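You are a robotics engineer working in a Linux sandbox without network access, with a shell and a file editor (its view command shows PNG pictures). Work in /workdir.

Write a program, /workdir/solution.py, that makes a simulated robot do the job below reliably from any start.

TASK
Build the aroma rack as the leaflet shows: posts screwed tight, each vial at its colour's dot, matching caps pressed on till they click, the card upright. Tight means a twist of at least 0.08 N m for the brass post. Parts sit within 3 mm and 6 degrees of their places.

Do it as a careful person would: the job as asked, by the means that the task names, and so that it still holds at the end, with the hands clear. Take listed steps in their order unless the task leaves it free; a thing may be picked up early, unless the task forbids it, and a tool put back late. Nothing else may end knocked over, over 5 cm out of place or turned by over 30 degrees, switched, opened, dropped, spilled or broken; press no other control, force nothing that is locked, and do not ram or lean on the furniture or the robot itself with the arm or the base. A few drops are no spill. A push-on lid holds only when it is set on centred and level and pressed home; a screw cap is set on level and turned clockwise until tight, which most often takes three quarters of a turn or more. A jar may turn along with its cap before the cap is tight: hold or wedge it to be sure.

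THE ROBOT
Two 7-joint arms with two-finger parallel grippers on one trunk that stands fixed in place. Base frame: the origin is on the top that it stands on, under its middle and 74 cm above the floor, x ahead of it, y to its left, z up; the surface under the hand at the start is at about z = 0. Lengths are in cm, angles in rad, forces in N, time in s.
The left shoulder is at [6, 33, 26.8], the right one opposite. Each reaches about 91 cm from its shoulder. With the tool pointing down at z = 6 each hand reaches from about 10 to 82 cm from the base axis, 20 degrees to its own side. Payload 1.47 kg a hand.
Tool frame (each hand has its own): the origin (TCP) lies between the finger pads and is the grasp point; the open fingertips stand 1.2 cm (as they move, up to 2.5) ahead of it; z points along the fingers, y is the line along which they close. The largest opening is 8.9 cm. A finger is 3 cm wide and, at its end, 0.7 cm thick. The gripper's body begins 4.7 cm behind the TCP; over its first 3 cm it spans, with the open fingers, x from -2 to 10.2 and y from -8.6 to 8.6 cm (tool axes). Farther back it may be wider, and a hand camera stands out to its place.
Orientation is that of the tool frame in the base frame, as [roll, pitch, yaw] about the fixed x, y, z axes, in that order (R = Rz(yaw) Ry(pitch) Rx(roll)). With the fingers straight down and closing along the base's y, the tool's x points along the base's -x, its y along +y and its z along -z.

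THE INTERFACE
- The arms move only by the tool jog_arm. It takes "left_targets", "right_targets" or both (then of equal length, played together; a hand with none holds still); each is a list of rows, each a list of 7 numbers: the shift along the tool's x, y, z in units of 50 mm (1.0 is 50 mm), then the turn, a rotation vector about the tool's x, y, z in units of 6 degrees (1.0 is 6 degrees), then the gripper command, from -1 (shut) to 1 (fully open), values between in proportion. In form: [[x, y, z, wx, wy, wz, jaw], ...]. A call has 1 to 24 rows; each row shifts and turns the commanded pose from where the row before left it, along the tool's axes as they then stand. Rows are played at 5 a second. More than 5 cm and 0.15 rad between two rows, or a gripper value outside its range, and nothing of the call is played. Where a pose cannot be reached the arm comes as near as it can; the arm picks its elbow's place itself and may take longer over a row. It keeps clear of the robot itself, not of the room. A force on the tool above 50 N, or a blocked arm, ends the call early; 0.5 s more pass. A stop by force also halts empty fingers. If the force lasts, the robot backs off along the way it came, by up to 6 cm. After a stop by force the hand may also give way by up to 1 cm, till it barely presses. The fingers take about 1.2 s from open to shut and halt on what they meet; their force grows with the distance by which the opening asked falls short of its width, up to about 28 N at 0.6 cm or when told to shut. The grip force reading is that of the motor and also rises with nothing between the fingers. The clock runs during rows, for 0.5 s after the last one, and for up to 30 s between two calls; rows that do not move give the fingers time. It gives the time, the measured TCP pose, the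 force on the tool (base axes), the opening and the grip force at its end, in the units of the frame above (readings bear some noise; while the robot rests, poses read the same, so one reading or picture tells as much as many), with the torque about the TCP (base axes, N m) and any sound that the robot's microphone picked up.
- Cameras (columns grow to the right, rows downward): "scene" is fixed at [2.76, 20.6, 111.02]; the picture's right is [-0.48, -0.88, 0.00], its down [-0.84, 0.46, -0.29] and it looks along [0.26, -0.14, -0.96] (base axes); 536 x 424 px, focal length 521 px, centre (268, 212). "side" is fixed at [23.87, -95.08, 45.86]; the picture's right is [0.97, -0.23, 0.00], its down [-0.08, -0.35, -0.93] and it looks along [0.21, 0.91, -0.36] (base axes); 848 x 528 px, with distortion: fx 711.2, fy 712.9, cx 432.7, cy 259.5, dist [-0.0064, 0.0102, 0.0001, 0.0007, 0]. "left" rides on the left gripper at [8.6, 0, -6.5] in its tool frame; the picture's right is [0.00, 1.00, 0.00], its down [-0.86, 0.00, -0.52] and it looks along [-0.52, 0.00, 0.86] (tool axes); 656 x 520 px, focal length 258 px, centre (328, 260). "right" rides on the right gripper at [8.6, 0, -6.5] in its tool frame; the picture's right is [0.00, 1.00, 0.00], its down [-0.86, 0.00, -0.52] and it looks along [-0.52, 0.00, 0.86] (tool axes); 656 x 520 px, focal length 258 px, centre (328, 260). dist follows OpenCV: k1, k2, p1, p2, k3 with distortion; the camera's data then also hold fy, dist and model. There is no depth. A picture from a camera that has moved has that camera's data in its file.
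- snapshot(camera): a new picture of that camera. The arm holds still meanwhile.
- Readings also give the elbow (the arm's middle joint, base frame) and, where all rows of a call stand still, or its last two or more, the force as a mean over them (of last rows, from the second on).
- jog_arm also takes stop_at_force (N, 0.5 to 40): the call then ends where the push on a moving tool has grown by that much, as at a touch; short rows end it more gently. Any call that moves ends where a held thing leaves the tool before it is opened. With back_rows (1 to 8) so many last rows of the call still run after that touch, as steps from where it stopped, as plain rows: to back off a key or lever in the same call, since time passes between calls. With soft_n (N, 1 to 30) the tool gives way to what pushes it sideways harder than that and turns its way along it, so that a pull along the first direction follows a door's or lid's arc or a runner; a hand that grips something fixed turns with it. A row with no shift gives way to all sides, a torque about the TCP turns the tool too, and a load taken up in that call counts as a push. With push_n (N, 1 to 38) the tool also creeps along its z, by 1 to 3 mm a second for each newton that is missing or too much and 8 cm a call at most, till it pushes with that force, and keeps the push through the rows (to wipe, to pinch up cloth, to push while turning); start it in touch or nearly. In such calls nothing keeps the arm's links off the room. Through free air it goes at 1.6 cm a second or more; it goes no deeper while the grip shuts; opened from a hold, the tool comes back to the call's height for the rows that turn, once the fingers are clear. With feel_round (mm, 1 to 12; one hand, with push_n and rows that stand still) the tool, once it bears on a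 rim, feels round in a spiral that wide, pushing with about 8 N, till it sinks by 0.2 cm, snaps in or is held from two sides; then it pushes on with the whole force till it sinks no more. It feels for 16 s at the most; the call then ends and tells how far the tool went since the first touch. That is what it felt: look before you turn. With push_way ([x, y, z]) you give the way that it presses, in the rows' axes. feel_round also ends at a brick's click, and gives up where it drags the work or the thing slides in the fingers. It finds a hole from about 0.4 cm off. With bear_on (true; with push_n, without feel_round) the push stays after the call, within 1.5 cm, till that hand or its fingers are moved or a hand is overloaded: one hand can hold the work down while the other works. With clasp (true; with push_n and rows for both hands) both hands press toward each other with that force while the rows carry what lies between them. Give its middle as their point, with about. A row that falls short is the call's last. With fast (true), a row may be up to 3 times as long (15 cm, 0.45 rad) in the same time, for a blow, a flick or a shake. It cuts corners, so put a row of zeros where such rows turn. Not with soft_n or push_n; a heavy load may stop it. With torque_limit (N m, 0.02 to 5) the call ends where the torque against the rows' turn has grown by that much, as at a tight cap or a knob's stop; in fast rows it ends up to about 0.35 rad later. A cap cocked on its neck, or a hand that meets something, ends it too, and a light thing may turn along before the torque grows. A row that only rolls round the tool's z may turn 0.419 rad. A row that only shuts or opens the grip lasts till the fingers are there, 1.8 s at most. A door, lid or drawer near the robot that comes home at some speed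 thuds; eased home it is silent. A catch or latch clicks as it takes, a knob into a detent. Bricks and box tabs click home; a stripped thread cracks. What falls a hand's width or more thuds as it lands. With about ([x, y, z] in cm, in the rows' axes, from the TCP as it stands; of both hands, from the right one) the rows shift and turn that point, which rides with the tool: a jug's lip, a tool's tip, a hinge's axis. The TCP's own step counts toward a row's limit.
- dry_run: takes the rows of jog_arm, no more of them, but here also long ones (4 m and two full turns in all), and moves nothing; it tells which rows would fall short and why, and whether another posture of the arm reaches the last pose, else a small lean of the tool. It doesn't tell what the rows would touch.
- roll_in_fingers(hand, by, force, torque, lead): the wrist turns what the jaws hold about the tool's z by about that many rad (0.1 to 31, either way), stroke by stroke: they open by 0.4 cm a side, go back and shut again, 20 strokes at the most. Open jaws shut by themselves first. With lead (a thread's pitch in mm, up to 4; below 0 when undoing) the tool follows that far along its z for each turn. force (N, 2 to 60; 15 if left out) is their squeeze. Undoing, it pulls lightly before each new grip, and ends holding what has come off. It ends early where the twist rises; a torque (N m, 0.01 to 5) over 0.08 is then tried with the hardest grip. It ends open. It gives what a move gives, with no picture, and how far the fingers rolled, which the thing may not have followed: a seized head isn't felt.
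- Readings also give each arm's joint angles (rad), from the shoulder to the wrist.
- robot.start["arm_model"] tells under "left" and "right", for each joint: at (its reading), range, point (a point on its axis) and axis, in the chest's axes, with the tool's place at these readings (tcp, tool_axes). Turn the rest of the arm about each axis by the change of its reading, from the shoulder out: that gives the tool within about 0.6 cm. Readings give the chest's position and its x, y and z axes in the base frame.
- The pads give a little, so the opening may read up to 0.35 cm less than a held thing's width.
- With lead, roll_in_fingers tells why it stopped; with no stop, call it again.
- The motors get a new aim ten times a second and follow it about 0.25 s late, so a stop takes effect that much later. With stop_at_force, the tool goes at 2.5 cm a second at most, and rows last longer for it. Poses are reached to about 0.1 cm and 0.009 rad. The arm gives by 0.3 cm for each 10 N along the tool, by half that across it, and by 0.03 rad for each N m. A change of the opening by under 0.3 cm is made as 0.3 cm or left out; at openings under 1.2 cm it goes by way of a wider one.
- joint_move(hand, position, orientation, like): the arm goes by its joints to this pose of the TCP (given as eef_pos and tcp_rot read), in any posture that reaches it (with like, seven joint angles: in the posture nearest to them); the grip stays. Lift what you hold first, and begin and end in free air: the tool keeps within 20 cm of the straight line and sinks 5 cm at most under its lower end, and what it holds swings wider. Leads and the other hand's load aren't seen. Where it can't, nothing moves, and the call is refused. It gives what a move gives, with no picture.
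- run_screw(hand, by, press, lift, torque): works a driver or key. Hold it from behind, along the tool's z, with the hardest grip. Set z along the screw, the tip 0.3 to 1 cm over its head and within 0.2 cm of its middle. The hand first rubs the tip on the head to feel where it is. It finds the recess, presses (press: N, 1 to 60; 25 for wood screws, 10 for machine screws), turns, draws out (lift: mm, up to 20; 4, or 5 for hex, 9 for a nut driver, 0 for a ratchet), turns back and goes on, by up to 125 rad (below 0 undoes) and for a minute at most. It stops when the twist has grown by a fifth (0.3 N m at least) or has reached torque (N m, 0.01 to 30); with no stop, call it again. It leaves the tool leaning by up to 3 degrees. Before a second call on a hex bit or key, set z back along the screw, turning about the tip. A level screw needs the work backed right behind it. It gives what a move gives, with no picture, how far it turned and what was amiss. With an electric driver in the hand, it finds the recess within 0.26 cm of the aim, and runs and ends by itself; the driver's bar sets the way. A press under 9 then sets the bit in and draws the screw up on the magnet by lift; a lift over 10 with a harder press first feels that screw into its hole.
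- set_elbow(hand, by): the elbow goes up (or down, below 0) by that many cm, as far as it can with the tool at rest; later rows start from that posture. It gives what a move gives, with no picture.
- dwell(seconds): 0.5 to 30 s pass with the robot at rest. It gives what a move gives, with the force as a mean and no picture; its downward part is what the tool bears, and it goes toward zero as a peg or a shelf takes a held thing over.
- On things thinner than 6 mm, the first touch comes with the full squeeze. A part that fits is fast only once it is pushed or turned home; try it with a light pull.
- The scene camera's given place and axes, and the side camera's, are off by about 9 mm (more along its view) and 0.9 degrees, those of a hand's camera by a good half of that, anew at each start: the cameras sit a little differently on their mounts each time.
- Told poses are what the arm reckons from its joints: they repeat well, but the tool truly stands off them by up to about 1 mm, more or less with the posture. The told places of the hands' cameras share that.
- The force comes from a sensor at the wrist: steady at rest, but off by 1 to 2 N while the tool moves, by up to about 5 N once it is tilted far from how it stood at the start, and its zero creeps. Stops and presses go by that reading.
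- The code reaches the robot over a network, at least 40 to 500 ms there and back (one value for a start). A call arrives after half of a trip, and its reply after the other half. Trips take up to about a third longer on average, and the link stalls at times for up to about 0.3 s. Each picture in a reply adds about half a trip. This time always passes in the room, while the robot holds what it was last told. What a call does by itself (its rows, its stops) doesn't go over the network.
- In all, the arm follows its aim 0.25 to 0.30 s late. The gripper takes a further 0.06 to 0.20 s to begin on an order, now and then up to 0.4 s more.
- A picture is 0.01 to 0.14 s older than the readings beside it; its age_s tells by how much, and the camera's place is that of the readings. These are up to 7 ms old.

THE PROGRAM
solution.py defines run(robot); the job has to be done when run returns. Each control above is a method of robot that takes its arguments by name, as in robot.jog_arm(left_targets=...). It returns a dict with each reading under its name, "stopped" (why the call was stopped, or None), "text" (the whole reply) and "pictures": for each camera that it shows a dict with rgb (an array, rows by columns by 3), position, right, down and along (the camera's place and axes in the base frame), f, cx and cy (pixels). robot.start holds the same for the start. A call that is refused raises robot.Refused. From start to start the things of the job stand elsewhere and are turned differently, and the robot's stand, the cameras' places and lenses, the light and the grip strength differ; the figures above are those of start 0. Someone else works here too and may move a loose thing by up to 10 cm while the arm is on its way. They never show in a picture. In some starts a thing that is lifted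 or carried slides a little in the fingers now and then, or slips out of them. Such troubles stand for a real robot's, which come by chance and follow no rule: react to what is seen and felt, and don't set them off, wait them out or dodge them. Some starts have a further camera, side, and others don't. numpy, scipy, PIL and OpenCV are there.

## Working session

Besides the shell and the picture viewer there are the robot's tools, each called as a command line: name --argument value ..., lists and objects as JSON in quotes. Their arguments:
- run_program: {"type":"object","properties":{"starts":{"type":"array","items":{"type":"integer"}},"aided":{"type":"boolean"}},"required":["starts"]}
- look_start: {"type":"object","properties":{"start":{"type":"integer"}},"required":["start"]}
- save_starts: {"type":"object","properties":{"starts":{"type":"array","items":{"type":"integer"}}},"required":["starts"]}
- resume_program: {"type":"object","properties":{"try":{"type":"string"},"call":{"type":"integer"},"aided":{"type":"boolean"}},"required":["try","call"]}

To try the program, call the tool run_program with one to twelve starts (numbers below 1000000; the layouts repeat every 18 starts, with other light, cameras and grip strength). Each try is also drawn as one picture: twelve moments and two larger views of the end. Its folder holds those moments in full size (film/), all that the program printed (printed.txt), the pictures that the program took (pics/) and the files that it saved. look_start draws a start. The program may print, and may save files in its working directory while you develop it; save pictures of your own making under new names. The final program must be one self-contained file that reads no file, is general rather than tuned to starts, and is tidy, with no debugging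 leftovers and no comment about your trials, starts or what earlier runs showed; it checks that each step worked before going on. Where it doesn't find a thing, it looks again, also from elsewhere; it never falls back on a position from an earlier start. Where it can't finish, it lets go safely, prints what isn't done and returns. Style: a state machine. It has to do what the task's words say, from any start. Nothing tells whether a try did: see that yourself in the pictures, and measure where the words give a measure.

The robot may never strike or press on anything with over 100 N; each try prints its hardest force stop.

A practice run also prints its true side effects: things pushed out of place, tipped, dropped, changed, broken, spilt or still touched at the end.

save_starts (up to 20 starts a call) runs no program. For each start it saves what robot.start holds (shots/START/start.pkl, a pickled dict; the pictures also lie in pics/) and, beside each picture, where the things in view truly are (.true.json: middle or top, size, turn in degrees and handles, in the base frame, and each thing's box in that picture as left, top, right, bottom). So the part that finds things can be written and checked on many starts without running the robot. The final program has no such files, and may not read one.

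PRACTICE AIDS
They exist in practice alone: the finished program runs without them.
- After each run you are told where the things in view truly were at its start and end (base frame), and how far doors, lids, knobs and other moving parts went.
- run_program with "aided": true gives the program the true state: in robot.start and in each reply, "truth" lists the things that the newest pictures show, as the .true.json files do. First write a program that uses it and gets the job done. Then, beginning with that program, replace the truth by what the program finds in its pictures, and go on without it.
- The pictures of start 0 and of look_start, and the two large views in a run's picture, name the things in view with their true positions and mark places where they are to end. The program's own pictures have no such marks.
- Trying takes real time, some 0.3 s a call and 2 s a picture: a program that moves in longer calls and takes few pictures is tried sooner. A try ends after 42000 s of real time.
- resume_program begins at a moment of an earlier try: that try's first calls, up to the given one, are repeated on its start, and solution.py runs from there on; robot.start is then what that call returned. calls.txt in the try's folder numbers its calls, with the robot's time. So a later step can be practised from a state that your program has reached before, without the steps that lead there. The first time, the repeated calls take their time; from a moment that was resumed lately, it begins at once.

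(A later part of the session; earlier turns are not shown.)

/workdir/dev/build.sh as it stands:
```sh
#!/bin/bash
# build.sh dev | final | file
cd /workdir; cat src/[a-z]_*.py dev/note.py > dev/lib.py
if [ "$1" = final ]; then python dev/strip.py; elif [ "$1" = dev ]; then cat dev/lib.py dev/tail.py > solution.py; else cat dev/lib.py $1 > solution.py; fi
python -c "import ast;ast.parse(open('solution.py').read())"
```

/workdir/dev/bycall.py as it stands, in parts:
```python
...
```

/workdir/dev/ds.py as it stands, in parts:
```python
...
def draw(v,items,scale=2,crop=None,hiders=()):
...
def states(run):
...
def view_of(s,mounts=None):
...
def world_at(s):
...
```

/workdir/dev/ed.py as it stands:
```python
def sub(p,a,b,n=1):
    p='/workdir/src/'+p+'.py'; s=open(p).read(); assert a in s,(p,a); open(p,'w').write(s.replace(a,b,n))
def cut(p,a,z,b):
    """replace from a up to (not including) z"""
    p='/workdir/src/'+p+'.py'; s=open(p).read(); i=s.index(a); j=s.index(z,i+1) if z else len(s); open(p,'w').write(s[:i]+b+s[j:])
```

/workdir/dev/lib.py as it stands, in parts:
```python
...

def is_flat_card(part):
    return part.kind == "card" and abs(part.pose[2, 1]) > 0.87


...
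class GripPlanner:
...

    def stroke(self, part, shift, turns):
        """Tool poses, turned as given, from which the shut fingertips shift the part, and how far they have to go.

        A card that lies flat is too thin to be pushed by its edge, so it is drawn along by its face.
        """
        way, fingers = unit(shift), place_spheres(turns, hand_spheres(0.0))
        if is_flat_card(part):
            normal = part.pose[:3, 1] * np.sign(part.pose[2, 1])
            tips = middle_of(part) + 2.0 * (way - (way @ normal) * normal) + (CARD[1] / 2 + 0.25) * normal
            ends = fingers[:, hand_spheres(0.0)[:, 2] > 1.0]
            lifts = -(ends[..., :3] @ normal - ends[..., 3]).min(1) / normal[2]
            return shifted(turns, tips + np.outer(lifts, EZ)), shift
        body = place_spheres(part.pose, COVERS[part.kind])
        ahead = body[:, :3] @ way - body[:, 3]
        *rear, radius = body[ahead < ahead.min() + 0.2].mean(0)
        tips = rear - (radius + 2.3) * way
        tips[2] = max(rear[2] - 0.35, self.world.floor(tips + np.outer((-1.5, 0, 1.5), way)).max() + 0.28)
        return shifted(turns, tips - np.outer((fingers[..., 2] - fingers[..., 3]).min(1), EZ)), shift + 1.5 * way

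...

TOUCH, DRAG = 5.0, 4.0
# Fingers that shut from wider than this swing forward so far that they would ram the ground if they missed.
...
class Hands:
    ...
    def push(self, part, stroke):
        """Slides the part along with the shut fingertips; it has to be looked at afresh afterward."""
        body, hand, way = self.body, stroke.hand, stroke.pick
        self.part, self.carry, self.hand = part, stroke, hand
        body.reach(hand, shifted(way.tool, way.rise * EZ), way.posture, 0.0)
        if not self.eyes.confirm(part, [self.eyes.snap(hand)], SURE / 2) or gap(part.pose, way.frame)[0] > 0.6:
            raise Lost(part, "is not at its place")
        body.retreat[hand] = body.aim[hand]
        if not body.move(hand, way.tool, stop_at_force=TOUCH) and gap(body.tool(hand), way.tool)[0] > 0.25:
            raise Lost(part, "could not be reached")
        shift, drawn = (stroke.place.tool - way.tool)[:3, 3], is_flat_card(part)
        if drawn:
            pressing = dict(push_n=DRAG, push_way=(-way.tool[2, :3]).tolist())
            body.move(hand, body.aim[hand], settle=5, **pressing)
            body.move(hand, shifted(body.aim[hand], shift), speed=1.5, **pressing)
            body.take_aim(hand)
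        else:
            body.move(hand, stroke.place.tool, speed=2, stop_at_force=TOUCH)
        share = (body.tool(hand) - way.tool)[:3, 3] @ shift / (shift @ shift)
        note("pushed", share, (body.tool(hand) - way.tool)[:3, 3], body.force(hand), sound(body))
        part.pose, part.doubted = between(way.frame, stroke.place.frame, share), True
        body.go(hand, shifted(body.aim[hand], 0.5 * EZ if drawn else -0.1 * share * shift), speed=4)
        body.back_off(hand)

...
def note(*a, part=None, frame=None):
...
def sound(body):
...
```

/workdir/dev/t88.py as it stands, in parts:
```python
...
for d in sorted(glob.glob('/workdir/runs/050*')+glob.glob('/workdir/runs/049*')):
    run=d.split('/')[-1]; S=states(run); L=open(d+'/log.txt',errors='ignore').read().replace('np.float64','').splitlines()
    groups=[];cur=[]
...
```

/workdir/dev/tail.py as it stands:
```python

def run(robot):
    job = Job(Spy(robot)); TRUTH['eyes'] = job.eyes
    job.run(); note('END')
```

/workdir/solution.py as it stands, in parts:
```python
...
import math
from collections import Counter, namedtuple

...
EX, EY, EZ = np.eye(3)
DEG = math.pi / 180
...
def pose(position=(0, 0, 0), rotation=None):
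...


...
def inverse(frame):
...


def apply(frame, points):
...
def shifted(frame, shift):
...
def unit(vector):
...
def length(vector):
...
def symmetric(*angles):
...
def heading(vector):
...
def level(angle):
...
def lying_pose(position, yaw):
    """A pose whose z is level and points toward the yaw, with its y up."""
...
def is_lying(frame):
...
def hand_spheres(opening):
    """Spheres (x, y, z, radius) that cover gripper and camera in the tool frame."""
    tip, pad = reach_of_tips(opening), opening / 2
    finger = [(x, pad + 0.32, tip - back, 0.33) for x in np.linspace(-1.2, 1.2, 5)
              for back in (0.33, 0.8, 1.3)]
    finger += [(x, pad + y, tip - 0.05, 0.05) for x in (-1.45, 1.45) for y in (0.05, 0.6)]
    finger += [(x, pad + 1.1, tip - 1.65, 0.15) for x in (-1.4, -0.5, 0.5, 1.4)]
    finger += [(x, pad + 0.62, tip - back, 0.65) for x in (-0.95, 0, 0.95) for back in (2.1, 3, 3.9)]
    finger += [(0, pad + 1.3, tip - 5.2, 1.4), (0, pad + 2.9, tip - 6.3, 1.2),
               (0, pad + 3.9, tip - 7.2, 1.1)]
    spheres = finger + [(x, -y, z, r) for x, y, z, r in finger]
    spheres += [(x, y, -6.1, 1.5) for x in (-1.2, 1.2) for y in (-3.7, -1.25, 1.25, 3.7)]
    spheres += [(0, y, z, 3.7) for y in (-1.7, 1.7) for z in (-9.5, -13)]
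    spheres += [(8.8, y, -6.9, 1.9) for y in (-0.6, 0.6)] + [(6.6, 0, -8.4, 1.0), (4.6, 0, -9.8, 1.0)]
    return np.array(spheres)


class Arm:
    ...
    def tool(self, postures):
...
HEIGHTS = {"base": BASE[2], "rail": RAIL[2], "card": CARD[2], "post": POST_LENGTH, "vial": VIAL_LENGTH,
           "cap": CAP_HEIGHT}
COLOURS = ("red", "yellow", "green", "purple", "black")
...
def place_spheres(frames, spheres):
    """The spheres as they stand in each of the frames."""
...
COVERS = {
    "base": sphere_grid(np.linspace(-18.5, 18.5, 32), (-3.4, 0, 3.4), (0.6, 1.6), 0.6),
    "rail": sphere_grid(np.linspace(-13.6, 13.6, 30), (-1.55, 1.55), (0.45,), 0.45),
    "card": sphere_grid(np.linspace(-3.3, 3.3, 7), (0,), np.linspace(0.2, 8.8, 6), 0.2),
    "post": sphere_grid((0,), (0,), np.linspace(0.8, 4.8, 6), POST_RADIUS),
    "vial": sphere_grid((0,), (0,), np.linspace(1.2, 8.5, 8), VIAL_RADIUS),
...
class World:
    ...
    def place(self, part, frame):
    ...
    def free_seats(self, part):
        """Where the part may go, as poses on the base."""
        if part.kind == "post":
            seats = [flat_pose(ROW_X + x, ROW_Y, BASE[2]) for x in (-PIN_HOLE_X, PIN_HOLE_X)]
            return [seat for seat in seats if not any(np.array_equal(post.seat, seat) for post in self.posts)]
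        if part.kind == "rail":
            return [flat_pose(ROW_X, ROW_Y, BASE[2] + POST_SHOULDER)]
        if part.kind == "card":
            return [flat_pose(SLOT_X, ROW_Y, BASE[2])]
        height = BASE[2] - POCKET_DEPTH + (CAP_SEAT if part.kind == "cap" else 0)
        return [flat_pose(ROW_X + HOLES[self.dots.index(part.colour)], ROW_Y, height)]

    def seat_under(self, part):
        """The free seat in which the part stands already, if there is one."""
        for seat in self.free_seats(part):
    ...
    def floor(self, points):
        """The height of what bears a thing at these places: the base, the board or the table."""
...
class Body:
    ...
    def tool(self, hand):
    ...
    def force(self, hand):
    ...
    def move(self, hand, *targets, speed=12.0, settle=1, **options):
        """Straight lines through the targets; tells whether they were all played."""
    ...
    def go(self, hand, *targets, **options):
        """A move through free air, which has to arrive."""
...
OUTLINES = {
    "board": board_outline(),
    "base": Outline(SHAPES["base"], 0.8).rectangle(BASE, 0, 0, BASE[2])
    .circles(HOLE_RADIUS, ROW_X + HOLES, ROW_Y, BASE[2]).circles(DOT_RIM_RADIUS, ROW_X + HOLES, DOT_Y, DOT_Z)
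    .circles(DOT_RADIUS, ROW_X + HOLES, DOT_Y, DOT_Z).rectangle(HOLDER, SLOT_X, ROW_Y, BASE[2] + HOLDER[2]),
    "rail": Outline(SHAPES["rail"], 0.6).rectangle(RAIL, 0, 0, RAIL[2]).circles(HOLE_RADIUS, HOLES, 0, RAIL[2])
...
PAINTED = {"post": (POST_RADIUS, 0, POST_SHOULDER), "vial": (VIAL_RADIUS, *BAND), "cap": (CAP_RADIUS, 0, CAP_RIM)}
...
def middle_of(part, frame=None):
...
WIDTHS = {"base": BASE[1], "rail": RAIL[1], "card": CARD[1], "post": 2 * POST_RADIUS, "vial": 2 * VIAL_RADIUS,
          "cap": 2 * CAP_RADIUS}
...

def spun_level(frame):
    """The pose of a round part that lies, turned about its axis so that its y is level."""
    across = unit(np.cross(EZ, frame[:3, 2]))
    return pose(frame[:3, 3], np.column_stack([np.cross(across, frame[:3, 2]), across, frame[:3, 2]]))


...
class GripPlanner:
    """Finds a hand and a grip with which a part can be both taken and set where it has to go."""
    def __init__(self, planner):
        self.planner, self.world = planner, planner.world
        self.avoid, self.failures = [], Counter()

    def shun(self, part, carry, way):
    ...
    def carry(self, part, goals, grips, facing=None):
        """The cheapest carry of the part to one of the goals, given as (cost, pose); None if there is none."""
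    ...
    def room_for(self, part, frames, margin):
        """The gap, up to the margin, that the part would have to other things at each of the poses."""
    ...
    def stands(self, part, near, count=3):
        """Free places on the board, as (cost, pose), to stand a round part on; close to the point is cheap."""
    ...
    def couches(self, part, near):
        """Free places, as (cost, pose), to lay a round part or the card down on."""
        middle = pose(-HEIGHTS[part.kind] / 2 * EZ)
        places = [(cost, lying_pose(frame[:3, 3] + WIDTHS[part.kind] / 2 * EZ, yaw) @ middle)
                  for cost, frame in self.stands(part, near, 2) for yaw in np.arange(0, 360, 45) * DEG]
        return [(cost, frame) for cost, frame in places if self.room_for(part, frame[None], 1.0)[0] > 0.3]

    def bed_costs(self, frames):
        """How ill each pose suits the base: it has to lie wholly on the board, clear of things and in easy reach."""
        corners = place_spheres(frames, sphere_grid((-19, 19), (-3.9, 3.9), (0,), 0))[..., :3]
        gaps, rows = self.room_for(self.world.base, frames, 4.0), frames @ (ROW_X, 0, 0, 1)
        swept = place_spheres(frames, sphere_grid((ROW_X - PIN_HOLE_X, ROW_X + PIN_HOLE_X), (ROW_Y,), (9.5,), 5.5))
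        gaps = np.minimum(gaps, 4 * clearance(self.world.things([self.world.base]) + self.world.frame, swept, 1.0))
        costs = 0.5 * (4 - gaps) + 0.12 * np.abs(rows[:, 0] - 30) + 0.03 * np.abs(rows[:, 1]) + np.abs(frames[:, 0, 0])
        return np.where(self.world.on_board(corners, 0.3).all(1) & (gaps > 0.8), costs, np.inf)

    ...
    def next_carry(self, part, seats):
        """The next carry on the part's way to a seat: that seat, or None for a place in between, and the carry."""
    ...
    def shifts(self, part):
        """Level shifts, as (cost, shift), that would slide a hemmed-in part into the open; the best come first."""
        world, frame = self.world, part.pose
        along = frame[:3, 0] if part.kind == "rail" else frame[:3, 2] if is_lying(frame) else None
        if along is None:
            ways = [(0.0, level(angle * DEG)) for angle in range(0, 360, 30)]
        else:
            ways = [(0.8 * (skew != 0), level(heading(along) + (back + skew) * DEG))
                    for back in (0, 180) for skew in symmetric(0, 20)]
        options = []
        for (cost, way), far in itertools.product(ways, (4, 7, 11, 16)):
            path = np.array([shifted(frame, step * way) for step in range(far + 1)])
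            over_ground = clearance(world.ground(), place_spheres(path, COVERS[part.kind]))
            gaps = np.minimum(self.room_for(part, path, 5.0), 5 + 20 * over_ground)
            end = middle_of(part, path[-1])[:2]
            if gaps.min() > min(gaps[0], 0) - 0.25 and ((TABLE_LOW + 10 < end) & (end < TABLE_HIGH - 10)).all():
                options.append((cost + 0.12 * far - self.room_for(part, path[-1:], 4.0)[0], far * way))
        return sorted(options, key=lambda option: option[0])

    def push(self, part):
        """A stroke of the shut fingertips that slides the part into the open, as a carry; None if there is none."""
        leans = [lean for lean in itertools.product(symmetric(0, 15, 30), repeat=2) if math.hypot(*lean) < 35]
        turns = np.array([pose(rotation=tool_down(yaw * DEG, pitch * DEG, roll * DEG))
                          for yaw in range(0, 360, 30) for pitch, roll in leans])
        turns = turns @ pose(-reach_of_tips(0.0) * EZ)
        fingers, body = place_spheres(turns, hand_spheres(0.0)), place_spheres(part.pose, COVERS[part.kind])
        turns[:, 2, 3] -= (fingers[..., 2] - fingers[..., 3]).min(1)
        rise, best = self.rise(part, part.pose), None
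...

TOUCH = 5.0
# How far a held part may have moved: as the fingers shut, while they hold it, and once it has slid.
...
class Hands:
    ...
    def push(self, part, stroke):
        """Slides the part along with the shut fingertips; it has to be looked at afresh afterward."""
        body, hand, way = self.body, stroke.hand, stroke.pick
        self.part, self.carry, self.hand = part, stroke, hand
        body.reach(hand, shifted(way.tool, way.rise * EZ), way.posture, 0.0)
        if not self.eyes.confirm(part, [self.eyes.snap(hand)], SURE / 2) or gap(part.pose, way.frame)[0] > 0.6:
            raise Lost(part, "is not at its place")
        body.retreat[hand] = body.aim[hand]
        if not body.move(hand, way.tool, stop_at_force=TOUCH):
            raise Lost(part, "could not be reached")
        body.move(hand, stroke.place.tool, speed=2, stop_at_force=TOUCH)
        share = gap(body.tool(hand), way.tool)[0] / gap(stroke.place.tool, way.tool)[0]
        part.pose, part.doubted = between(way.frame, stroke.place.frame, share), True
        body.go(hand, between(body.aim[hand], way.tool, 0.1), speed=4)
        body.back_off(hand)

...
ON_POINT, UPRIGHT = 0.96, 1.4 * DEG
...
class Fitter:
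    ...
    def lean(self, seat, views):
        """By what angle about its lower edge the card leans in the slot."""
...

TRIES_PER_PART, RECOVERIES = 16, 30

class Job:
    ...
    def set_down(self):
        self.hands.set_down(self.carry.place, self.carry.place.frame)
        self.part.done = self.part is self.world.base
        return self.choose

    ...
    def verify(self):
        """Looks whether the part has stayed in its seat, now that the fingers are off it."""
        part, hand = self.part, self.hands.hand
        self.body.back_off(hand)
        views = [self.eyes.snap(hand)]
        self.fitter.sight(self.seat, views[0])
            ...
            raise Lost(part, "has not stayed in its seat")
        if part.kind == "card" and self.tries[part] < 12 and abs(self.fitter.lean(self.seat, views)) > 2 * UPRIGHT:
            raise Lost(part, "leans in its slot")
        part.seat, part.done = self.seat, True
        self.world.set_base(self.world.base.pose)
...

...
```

View /workdir/v/a.png

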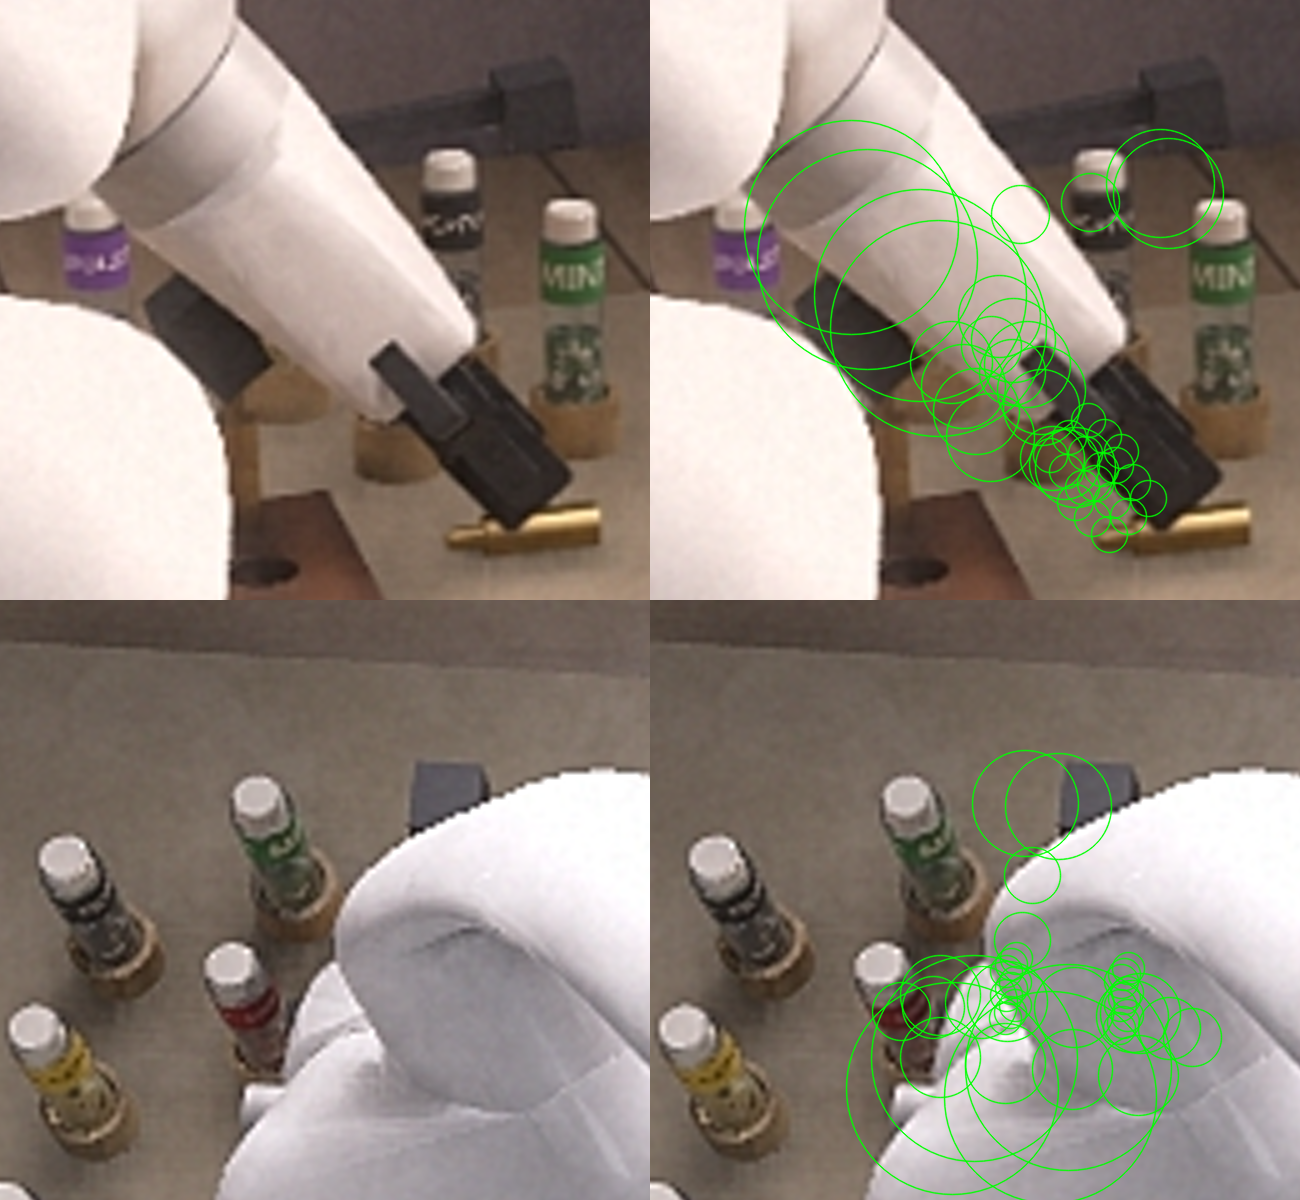

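```bash
cd /workdir; python - <<'E'
import cv2,numpy as np
d='/workdir/runs/051_start482/film/'
ims=[]
for f,c in (('04_167s',(185,260)),('05_248s',(215,240)),('08_684s',(250,110)),('02_62s',(280,140)),('06_318s',(470,215)),('07_440s',(420,60))):
    im=cv2.imread(d+f+'.png'); ims.append(cv2.resize(cv2.getRectSubPix(im,(140,140),c),None,fx=3,fy=3,interpolation=cv2.INTER_CUBIC))
cv2.imwrite('v/a.png',np.vstack([np.hstack(ims[:3]),np.hstack(ims[3:])]))
E
```

```text
(no output)
```

View /workdir/v/a.png

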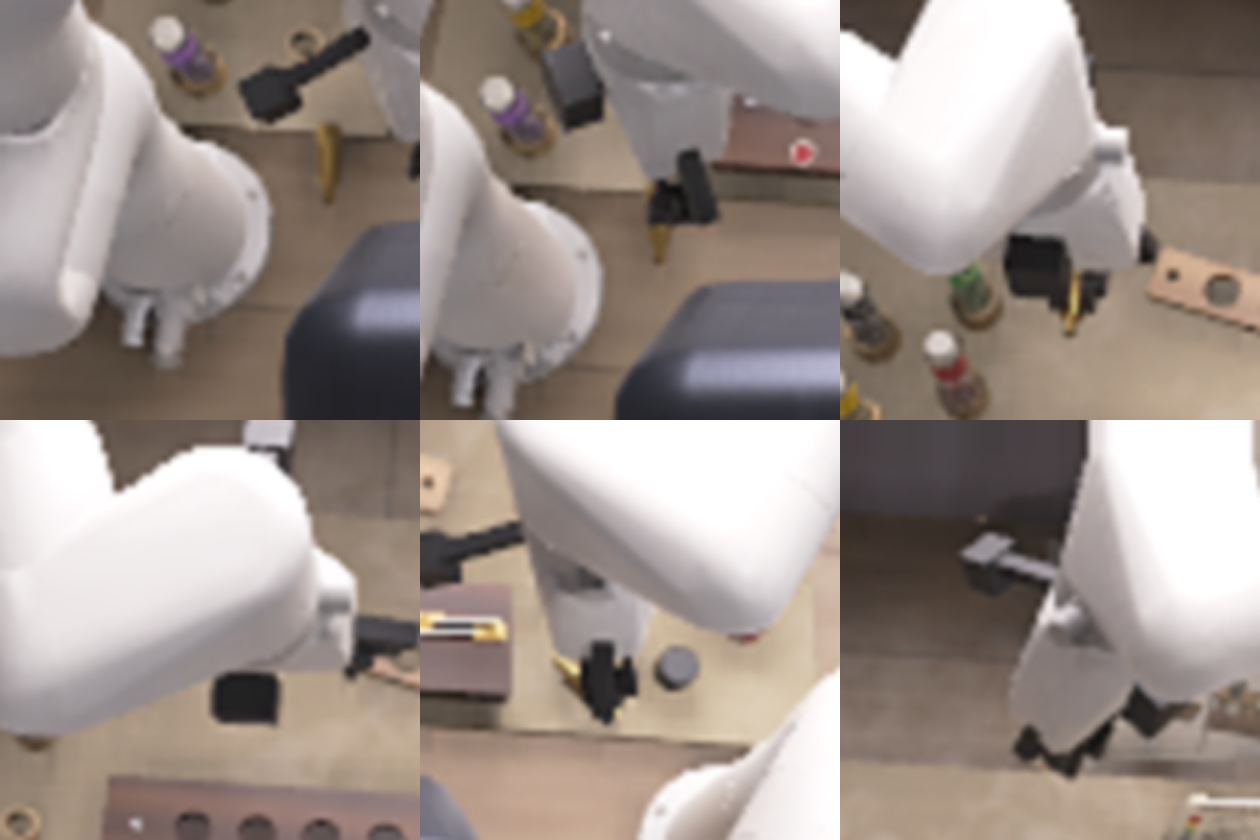

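```bash
cd /workdir/dev; grep -n "hand_spheres" ../src/*.py | cut -c1-140; cat > _e.py <<'E'
from ed import *
sub('b_arm','''    spheres += [(8.8, y,''','''    spheres += [(-4.1, y, z, 1.8) for y in (-0.8, 0.8) for z in (-9, -10.8)]
    spheres += [(8.8, y,''')
sub('b_arm','"""Spheres (x, y, z, radius) that cover gripper and camera in the tool frame."""','"""Spheres (x, y, z, radius) in the tool frame that cover the gripper, the box on its back and the camera."""')
sub('a_head','''import Counter, namedtuple''','''import Counter, defaultdict, namedtuple''')
sub('i_grip','''        self.avoid, self.failures = [], Counter()
''','''        self.avoid, self.failures, self.moved_from = [], Counter(), defaultdict(list)
''')
cut('i_grip','''        """Free places, as (cost, pose), to lay a round part or the card down on."""''','''    def bed_costs''','''        """Free places, as (cost, pose), to lay a round part or the card down on; none is like one that it has had."""
        middle, earlier = pose(-HEIGHTS[part.kind] / 2 * EZ), self.moved_from[part]

        def is_new(frame):
            return all(length(middle_of(part, frame) - middle_of(part, old)) > 5 or frame[:3, 2] @ old[:3, 2] < 0.6
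                       for old in earlier + [part.pose])

        places = [(cost + len(earlier), lying_pose(frame[:3, 3] + WIDTHS[part.kind] / 2 * EZ, yaw) @ middle)
                  for cost, frame in self.stands(part, near, 2 + len(earlier)) for yaw in np.arange(0, 360, 45) * DEG]
        return [(cost, frame) for cost, frame in places
                if is_new(frame) and self.room_for(part, frame[None], 1.0)[0] > 0.3]

''')
sub('z_job','''        self.part.done = self.part is self.world.base
''','''        self.hands.grips.moved_from[self.part].append(self.carry.pick.frame)
        self.part.done = self.part is self.world.base
''')
sub('z_job','TRIES_PER_PART, RECOVERIES = 16, 30','TRIES_PER_PART, RECOVERIES, RIGHTINGS = 30, 40, 4')
sub('z_job','''        if part.kind == "card" and self.tries[part] < 12 and abs(self.fitter.lean(self.seat, views)) > 2 * UPRIGHT:
            raise''','''        leans = part.kind == "card" and abs(self.fitter.lean(self.seat, views)) > 2 * UPRIGHT
        if leans and self.tries["righting"] < RIGHTINGS:
            self.tries["righting"] += 1
            raise''')
E
python _e.py; cd ..; dev/build.sh dev; cp data/final_047.py solution.py
awk '/\[970 /{f=1} f' runs/051_start475/log.txt | sed 's/np.float64//g; s/right joints allow.*//; s/left joints allow.*//' | cut -c1-170 | head -60; awk '/\[848 /{f=1} f' runs/051_start489/log.txt | sed 's/np.float64//g' | cut -c1-170
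```

```text
../src/b_arm.py:27:def hand_spheres(opening):
../src/d_plan.py:45:        spheres = np.vstack([arm.spheres(posture)[0], place_spheres(arm.tool(posture)[0], hand_spheres(OPEN))])
../src/d_plan.py:50:        spheres = place_spheres(tools, hand_spheres(opening))
../src/d_plan.py:59:        gripper = hand_spheres(opening)
../src/d_plan.py:110:        spheres, without = hand_spheres(opening), ()
../src/i_grip.py:302:        way, fingers = unit(shift), place_spheres(turns, hand_spheres(0.0))
../src/i_grip.py:306:            ends = fingers[:, hand_spheres(0.0)[:, 2] > 1.0]
[970 2014s p271] DROP 0.76 [ 30.53 -30.1   10.71] [([35.7, -25.4, 2.2], -7.0, 89, [0.9, 3.5])] 
[978 2028s p273] PUSH card right -2.89 [7. 0. 0.] 
[982 2043s p274] confirm card 0.80 [-0.05 -0.37  0.19] | err [-0.12 -0.31 -0.11] tilt 89 est 88.6
[986 2059s p274] pushed 0.98 [ 6.88  0.03 -1.18] [-3.3  0.9  3.6] 
[994 2072s p276] confirm card 0.16 [ 0.17 -0.03  0.06] | err [ 7.02  0.01 -0.15] tilt 89 est 87.5
[994 2072s p276] PLAN card [[ -0.    -1.     0.  ] [ 43.67 -14.22   1.05]] right 3.22 0.00 2.45 13.08 
[997 2089s p277] confirm card 0.91 [ 0.09 -0.08 -0.01] | err [-0.03 -0.24  0.15] tilt 89 est 89.0
[1000 2097s p278] confirm card 0.81 [-0.02 -0.    0.04] | err [-0.05 -0.24  0.2 ] tilt 89 est 88.9
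[1003 2102s p278] grip 5.91 0.70 [-0.68  0.08  1.04] 
[1003 2102s p278] TROUBLE take the card is not between the fingers 
[1012 2116s p280] confirm card 0.25 [ 0.14 -0.01 -0.08] | err [-0.63 -0.15  1.29] tilt 90 est 89.3
[1012 2116s p280] PUSH card left -2.49 [4. 0. 0.] 
[1018 2135s p281] confirm card 0.83 [-0.01  0.14  0.  ] | err [-0.13 -0.04  0.05] tilt 90 est 90.0
[1021 2148s p281] pushed 0.97 [ 3.88 -0.09 -0.56] [-3.5  0.3  3. ] 
[1029 2162s p283] confirm card 0.26 [ 0.   -0.21  0.  ] | err [ 3.72 -0.39  0.05] tilt 90 est 90.0
[1029 2162s p283] PUSH card right -1.94 [4. 0. 0.] 
[1035 2183s p284] confirm card 0.86 [-0.08 -0.22  0.  ] | err [-0.11 -0.22  0.05] tilt 90 est 90.0
[1038 2196s p284] pushed 1.02 [ 4.07  0.03 -0.62] [-0.3  0.2 -0.1] 
[1046 2210s p286] confirm card 0.12 [-0.01 -0.13  0.  ] | err [ 3.82 -0.1   0.05] tilt 90 est 90.0
[1046 2210s p286] PUSH card left -2.25 [ 3.46 -2.    0.  ] 
[1051 2229s p287] confirm card 0.90 [0.26 0.02 0.  ] | err [ 0.07 -0.09  0.05] tilt 90 est 90.0
[1054 2242s p287] pushed 0.98 [ 3.38 -2.02 -0.55] [-2.5  1.4  2.9] 
[1062 2256s p289] confirm card 0.15 [-0.04 -0.01  0.  ] | err [ 3.23 -2.1   0.05] tilt 90 est 90.0
[1062 2256s p289] PUSH card left -1.24 [5.5  9.53 0.  ] 
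[1066 2271s p290] confirm card 0.93 [ 0.04  0.1  -0.03] | err [ 0.09 -0.03  0.2 ] tilt 90 est 90.1
[1070 2289s p290] pushed 0.99 [ 5.43  9.42 -0.68] [-2.7 -2.6  4.3] 
[1079 2304s p292] confirm card 0.04 [-0.01  0.03  0.  ] | err [5.48 9.31 0.25] tilt 90 est 89.8
[1079 2304s p292] PUSH card right -1.03 [ 3.46 -2.    0.  ] 
[1084 2322s p293] confirm card 0.83 [-0.15 -0.16  0.  ] | err [-0.08 -0.26  0.05] tilt 90 est 90.0
[1087 2335s p293] pushed 0.97 [ 3.32 -2.03 -0.65] [-4.5  0.5  4.6] 
[1095 2349s p295] confirm card 0.15 [-0.09  0.11  0.  ] | err [ 3.4  -1.94  0.05] tilt 90 est 90.0
[1095 2349s p295] TROUBLE choose the card could not be fitted 
[1096 2358s p295] END False 
[848 1952s p230] DROP 0.00 [ 40.34 -25.85   5.19] [([43.7, -25.7, 1.7], 90.0, 102, [0.6, 2.7])] 
[875 2007s p239] TROUBLE push the card cannot be gripped 
[876 2022s p239] END False 
```

```bash
cd /workdir; for d in runs/050* runs/051*; do grep -aA1 "pushed" $d/log.txt | grep -av '^--' | sed 's/np.float64//g; s/right joints allow.*//; s/left joints allow.*//' | grep -aE "pushed|card" | cut -c1-110 | sed "s/^/${d: -3} /"; done | head -70; python dev/bycall.py 051_start475 1016 1033 1050 1083
```

```text
469 [734 1444s p204] pushed 0.98 [ 3.93  0.14 -0.25] [-1.7  0.   3.6] 
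469 [742 1458s p206] confirm card 0.16 [-0.01 -0.    0.  ] | err [ 3.8  -0.07  0.05] tilt 90 est 90.0
469 [1074 2007s p295] pushed 1.02 [-2.01  3.56 -0.77] [1.2 0.  0.2] 
469 [1082 2017s p297] confirm card 0.13 [-0.03 -0.05 -0.03] | err [-1.54  2.93 -0.12] tilt 102 est 102.9
470 [1290 2213s p345] pushed 0.97 [-3.44  5.89 -1.15] [ 1.3 -4.4  4. ] 
470 [1298 2225s p347] confirm card 0.22 [-0.06  0.25  0.01] | err [-3.57  6.13  0.25] tilt 90 est 89.5
470 [2192 3503s p572] pushed 0.99 [ 0.01 -6.91 -2.03] [ 0.7 -0.2  3.3] 
470 [2200 3515s p574] confirm card 0.07 [-0.05  0.13 -0.02] | err [-0.15 -6.81  0.14] tilt 75 est 75.0
471 [723 1570s p193] pushed 0.99 [-0.06 10.91 -1.92] [-0.3 -3.4  3.8] 
471 [731 1582s p195] confirm card 0.02 [ 0.09 -0.03  0.01] | err [-0.09  9.53  0.07] tilt 90 est 82.3
471 [1096 2225s p290] pushed 1.01 [ -0.03 -11.06  -0.49] [0.9 2.2 3.6] 
471 [1104 2237s p292] confirm card 0.02 [ 0.08 -0.05  0.  ] | err [  0.18 -10.95   0.05] tilt 90 est 90.0
471 [1186 2406s p314] pushed 1.00 [ 0.   11.02 -1.15] [-0.4 -2.9  5. ] 
471 [1194 2417s p316] confirm card 0.06 [0.34 0.   0.02] | err [ 0.41 10.88  0.05] tilt 90 est 88.8
471 [1204 2449s p317] pushed 0.98 [-3.42  5.95 -1.24] [ 1.1 -4.2  4. ] 
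471 [1212 2461s p319] confirm card 0.07 [-0.06  0.1   0.01] | err [-3.34  5.72 -0.09] tilt 90 est 89.2
471 [1220 2492s p320] pushed 0.99 [ 0.01 10.92 -0.82] [-0.2 -5.   4.9] 
471 [1228 2505s p322] confirm card 0.03 [0.02 0.   0.  ] | err [ 0.04 11.   -0.1 ] tilt 90 est 90.3
471 [1239 2541s p323] pushed 0.98 [-3.48  5.95 -1.  ] [ 1.8 -3.1  3.8] 
471 [1247 2553s p325] confirm card 0.05 [ 0.05 -0.05  0.  ] | err [-3.4   5.97 -0.14] tilt 90 est 89.6
471 [1255 2587s p326] pushed 1.00 [ 0.02 11.01 -0.93] [-0.1 -3.   5.1] 
471 [1263 2600s p328] confirm card 0.01 [ 0.07 -0.01  0.  ] | err [ 0.09 10.89 -0.02] tilt 90 est 89.5
471 [1275 2645s p329] pushed 1.01 [ -8.12 -14.    -1.68] [0.7 3.  3.3] 
471 [1283 2658s p331] confirm card 0.04 [ 0.04  0.16 -0.01] | err [ -5.98 -10.4   -0.41] tilt 79 est 88.7
473 [653 1283s p176] pushed 0.96 [-3.39  5.77 -1.27] [ 0.9 -2.3  5. ] 
473 [663 1300s p178] confirm card 0.07 [-0.06  0.02 -0.03] | err [-3.33  5.83  0.1 ] tilt 90 est 90.2
473 [675 1339s p179] pushed 1.00 [-6.04  3.5  -0.77] [ 2.9 -0.8  3.3] 
473 [683 1351s p181] confirm card 0.11 [-0.34  0.07  0.08] | err [-6.36  3.58  0.16] tilt 90 est 89.1
473 [694 1384s p182] pushed 0.97 [-3.43  5.89 -1.18] [ 0.5 -2.1  3.6] 
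473 [703 1398s p184] confirm card 0.07 [-0.11 -0.04 -0.01] | err [-3.38  5.9   0.03] tilt 90 est 90.0
473 [715 1436s p185] pushed 0.98 [-5.96  3.46 -0.75] [ 2.8 -1.7  3.8] 
473 [723 1447s p187] confirm card 0.11 [ 0.4   0.1  -0.02] | err [-5.64  3.56  0.01] tilt 90 est 89.5
473 [730 1474s p188] pushed 1.01 [ 0.07  4.04 -1.38] [ 0.5 -0.1 -1.3] 
473 [742 1496s p190] confirm card 0.36 [-0.02 -0.07 -0.01] | err [0.1  3.91 0.08] tilt 90 est 89.3
473 [750 1526s p191] pushed 1.01 [-6.17  3.44 -1.01] [ 0.9 -0.9  3.3] 
473 [761 1543s p193] confirm card 0.09 [ 0.29  0.1  -0.  ] | err [-5.88  3.59  0.  ] tilt 90 est 89.8
475 [950 1850s p265] pushed 1.02 [ 3.51  2.05 -0.57] [-0.3  0.6 -0.6] 
475 [958 1862s p267] confirm card 0.09 [ 0.08 -0.01  0.  ] | err [3.67 2.1  0.05] tilt 90 est 90.0
475 [1624 2918s p439] pushed 0.96 [ 3.85  0.04 -0.32] [-7.4  0.2  7.4] 
475 [1632 2930s p441] confirm card 0.12 [-0.06 -0.4  -0.08] | err [ 3.86 -0.27 -0.37] tilt 90 est 90.2
478 [788 1647s p223] pushed 0.98 [ 5.95 -3.46 -2.08] [-3.2  1.9  4. ] 
478 [796 1660s p225] confirm card 0.14 [-0.03  0.07  0.02] | err [ 5.87 -3.25  0.19] tilt 71 est 69.6
478 [1052 2145s p296] pushed 0.97 [-3.9   0.   -1.07] [1.4 1.3 4.5] 
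478 [1060 2156s p298] confirm card 0.25 [ 0.02  0.02 -0.05] | err [-3.81  0.12 -0.02] tilt 98 est 99.0
482 [916 1869s p251] pushed 1.00 [-0.01 -6.97 -0.58] [-0.3  3.2  3.6] 
482 [924 1882s p253] confirm card 0.13 [ 0.24 -0.41  0.  ] | err [ 0.3  -7.32  0.05] tilt 90 est 90.0
482 [1224 2364s p330] pushed 1.00 [ 6.97  0.01 -1.87] [-4.5  2.1  5.8] 
482 [1232 2379s p332] confirm card 0.07 [-0.04  0.04 -0.  ] | err [6.52 0.36 0.21] tilt 95 est 96.0
482 [1242 2414s p333] pushed 0.98 [ 6.83 -0.08 -1.31] [-4.3 -2.6  4.6] 
482 [1250 2429s p335] confirm card 0.12 [-0.16 -0.04 -0.03] | err [6.37 0.2  0.14] tilt 94 est 94.2
482 [2190 3845s p571] pushed 1.01 [-5.58 -0.02 -0.04] [-0.8  0.4 -0.4] 
482 [2199 3860s p573] confirm card 0.11 [ 0.05 -0.   -0.  ] | err [-3.91 -0.06  0.15] tilt 90 est 90.0
482 [2206 3890s p574] pushed 1.01 [-4.82  2.82  0.  ] [-1.   0.2 -0.2] 
482 [2215 3905s p576] confirm card 0.15 [-0.04 -0.06  0.  ] | err [-3.42  1.95  0.06] tilt 90 est 89.5
482 [2223 3942s p577] pushed 1.00 [-4.23  7.33 -0.03] [ 0.3 -0.6 -1.4] 
482 [2232 3957s p579] confirm card 0.20 [-0.19 -0.06 -0.03] | err [-3.4   5.95  0.1 ] tilt 90 est 90.4
482 [2241 3988s p580] pushed 1.01 [-5.57  0.   -0.02] [-0.7  0.2 -0.3] 
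482 [2252 4009s p582] confirm card 0.11 [ 0.05  0.   -0.01] | err [-3.92 -0.04  0.16] tilt 90 est 90.1
482 [2260 4043s p583] pushed 1.02 [-4.79  2.87  0.03] [-0.1 -0.6 -0.4] 
482 [2269 4059s p585] confirm card 0.16 [-0.    0.11 -0.  ] | err [-3.41  2.14  0.13] tilt 90 est 89.3
482 [2277 4096s p586] pushed 1.00 [-4.72  2.79 -0.03] [-1.4  0.7 -0.7] 
482 [2286 4111s p588] confirm card 0.12 [-0.01 -0.04 -0.02] | err [-3.38  1.88  0.17] tilt 90 est 89.6
482 [2295 4146s p589] pushed 1.00 [-5.52  0.02 -0.04] [-0.6 -0.5 -0.4] 
482 [2304 4160s p591] confirm card 0.17 [ 0.14 -0.02 -0.  ] | err [-3.87 -0.04  0.1 ] tilt 90 est 90.3
475 [986 2059s p274] pushed 0.98 [ 6.88  0.03 -1.18] [-3.3  0.9  3.6] 
475 [994 2072s p276] confirm card 0.16 [ 0.17 -0.03  0.06] | err [ 7.02  0.01 -0.15] tilt 89 est 87.5
475 [1021 2148s p281] pushed 0.97 [ 3.88 -0.09 -0.56] [-3.5  0.3  3. ] 
475 [1029 2162s p283] confirm card 0.26 [ 0.   -0.21  0.  ] | err [ 3.72 -0.39  0.05] tilt 90 est 90.0
475 [1038 2196s p284] pushed 1.02 [ 4.07  0.03 -0.62] [-0.3  0.2 -0.1] 
475 [1046 2210s p286] confirm card 0.12 [-0.01 -0.13  0.  ] | err [ 3.82 -0.1   0.05] tilt 90 est 90.0Traceback (most recent call last):
  File "/workdir/dev/bycall.py", line 7, in <module>
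    im=cv2.imread(f[snaps.index(int(a))]); cv2.putText(im,a,(5,20),0,0.7,(0,0,255),2); ims.append(im)
                    ~~~~~~~~~~~^^^^^^^^
ValueError: 1016 is not in list
```

```bash
cd /workdir/dev; grep -n "is_flat_card" ../src/*.py | cut -c1-120; grep -a "50 N\|above" ../runs/051_start475/log.txt | cut -c1-250 | head -3; cat > _e.py <<'E'
from ed import *
cut('i_grip','def is_flat_card','def spun_level','')
cut('i_grip','''        along = frame[:3, 0] if part.kind == "rail"''','''        options = []
        for (cost, way), far''','''        along = frame[:3, 2] if is_lying(frame) else frame[:3, 0]
        if part.kind == "card" or (part.kind in PAINTED and not is_lying(frame)):
            ways = [(0.4 * (angle % 90 > 0), level(heading(along) + angle * DEG)) for angle in range(0, 360, 30)]
        else:
            ways = [(0.8 * (skew != 0), level(heading(along) + (back + skew) * DEG))
                    for back in (0, 180) for skew in symmetric(0, 20)]
''')
cut('i_grip','''    def stroke(self''','''    def push(self''','''    def stroke(self, part, shift, turns):
        """Tool poses, turned as given, from which the shut fingertips shift the part, and how far they have to go."""
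        way, fingers = unit(shift), place_spheres(turns, hand_spheres(0.0))
        body = place_spheres(part.pose, COVERS[part.kind])
        ahead = body[:, :3] @ way - body[:, 3]
        *rear, radius = body[ahead < ahead.min() + 0.2].mean(0)
        tips = rear - (radius + 2.3) * way
        if part.kind == "card":
            tips = middle_of(part) * (1, 1, 0) + (tips - middle_of(part)) @ way * way
        tips[2] = max(tips[2] - 0.35, self.world.floor(tips + np.outer((-1.5, 0, 1.5), way)).max() + 0.28)
        return shifted(turns, tips - np.outer((fingers[..., 2] - fingers[..., 3]).min(1), EZ)), shift + 1.5 * way

''')
sub('j_hands','TOUCH, DRAG = 5.0, 4.0','TOUCH = 5.0')
sub('j_hands','''        """Slides the part along with the shut fingertips; it has to be looked at afresh afterward."""''','''        """Slides the part along with the shut fingertips; it has to be looked at afresh afterward.

        The card's edge is so low that the fingertips first have to feel where the ground is.
        """''')
cut('j_hands','''        shift, drawn =''','''        share =''','''        if part.kind == "card":
            body.move(hand, shifted(body.aim[hand], -0.7 * EZ), speed=1, stop_at_force=TOUCH / 2)
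            note("ground", (body.tool(hand) - way.tool)[:3, 3], body.force(hand), sound(body))
            body.go(hand, shifted(body.aim[hand], 0.1 * EZ), speed=1)
        shift = (stroke.place.tool - way.tool)[:3, 3]
        body.move(hand, shifted(body.aim[hand], shift), speed=2, stop_at_force=TOUCH)
''')
sub('j_hands','0.5 * EZ if drawn else -0.1 * share * shift','-0.1 * share * shift')
E
python _e.py; cd ..; dev/build.sh dev; cp data/final_047.py solution.py; cd dev; cat > t90.py <<'E'
from ds import *
ims=[]
for run,n in (('051_start489',239),('051_start475',295),('051_start475',273),('050_start473',None),('050_start482',None),('050_start471',316)):
    S=states(run); s=S[n or max(S)]; w,pl=world_at(s); w.dots=list(COLOURS); G=GripPlanner(pl); p=w.card
    t0=time.time(); seat,c=G.next_carry(p,w.free_seats(p)); st=G.push(p)
    print(run,'card',apply(inverse(w.board),middle_of(p)),'z',p.pose[:3,2],'y',p.pose[:3,1],'grip',c and round(c.cost,1),'push',st and (round(st.cost,1),(st.place.frame-p.pose)[:3,3]),len(G.shifts(p)),round(time.time()-t0))
    v=view_of(s); ims.append(draw(v,[(OUTLINES['card'],p.pose)],1.5,(middle_of(p),420)))
cv2.imwrite('/workdir/v/a.png',np.vstack([np.hstack(ims[:3]),np.hstack(ims[3:])]))
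E
python t90.py
```

```text
../src/i_grip.py:91:def is_flat_card(part):
../src/i_grip.py:309:        if is_flat_card(part):
../src/j_hands.py:215:        shift, drawn = (stroke.place.tool - way.tool)[:3, 3], is_flat_card(part)
[1021 2148s p281] pushed 0.97 [ 3.88 -0.09 -0.56] [-3.5  0.3  3. ] left joints allow a turn about the tool's z of: [5.76, -1.222] | stops so far: 1, the hardest at 50 N 
[1038 2196s p284] pushed 1.02 [ 4.07  0.03 -0.62] [-0.3  0.2 -0.1] right joints allow a turn about the tool's z of: [1.745, -5.411] | stops so far: 1, the hardest at 50 N 
[1054 2242s p287] pushed 0.98 [ 3.38 -2.02 -0.55] [-2.5  1.4  2.9] left joints allow a turn about the tool's z of: [2.443, -4.189] | stops so far: 1, the hardest at 50 N Traceback (most recent call last):
  File "/workdir/dev/t90.py", line 5, in <module>
    t0=time.time(); seat,c=G.next_carry(p,w.free_seats(p)); st=G.push(p)
                           ~~~~~~~~~~~~^^^^^^^^^^^^^^^^^^^
  File "/workdir/dev/lib.py", line 2059, in next_carry
    grips = SEAT_GRIPS[kind] if part.pose[2, 2] > 0.7 else []
                                ~~~~~~~~~^^^^^^
TypeError: 'NoneType' object is not subscriptable
```

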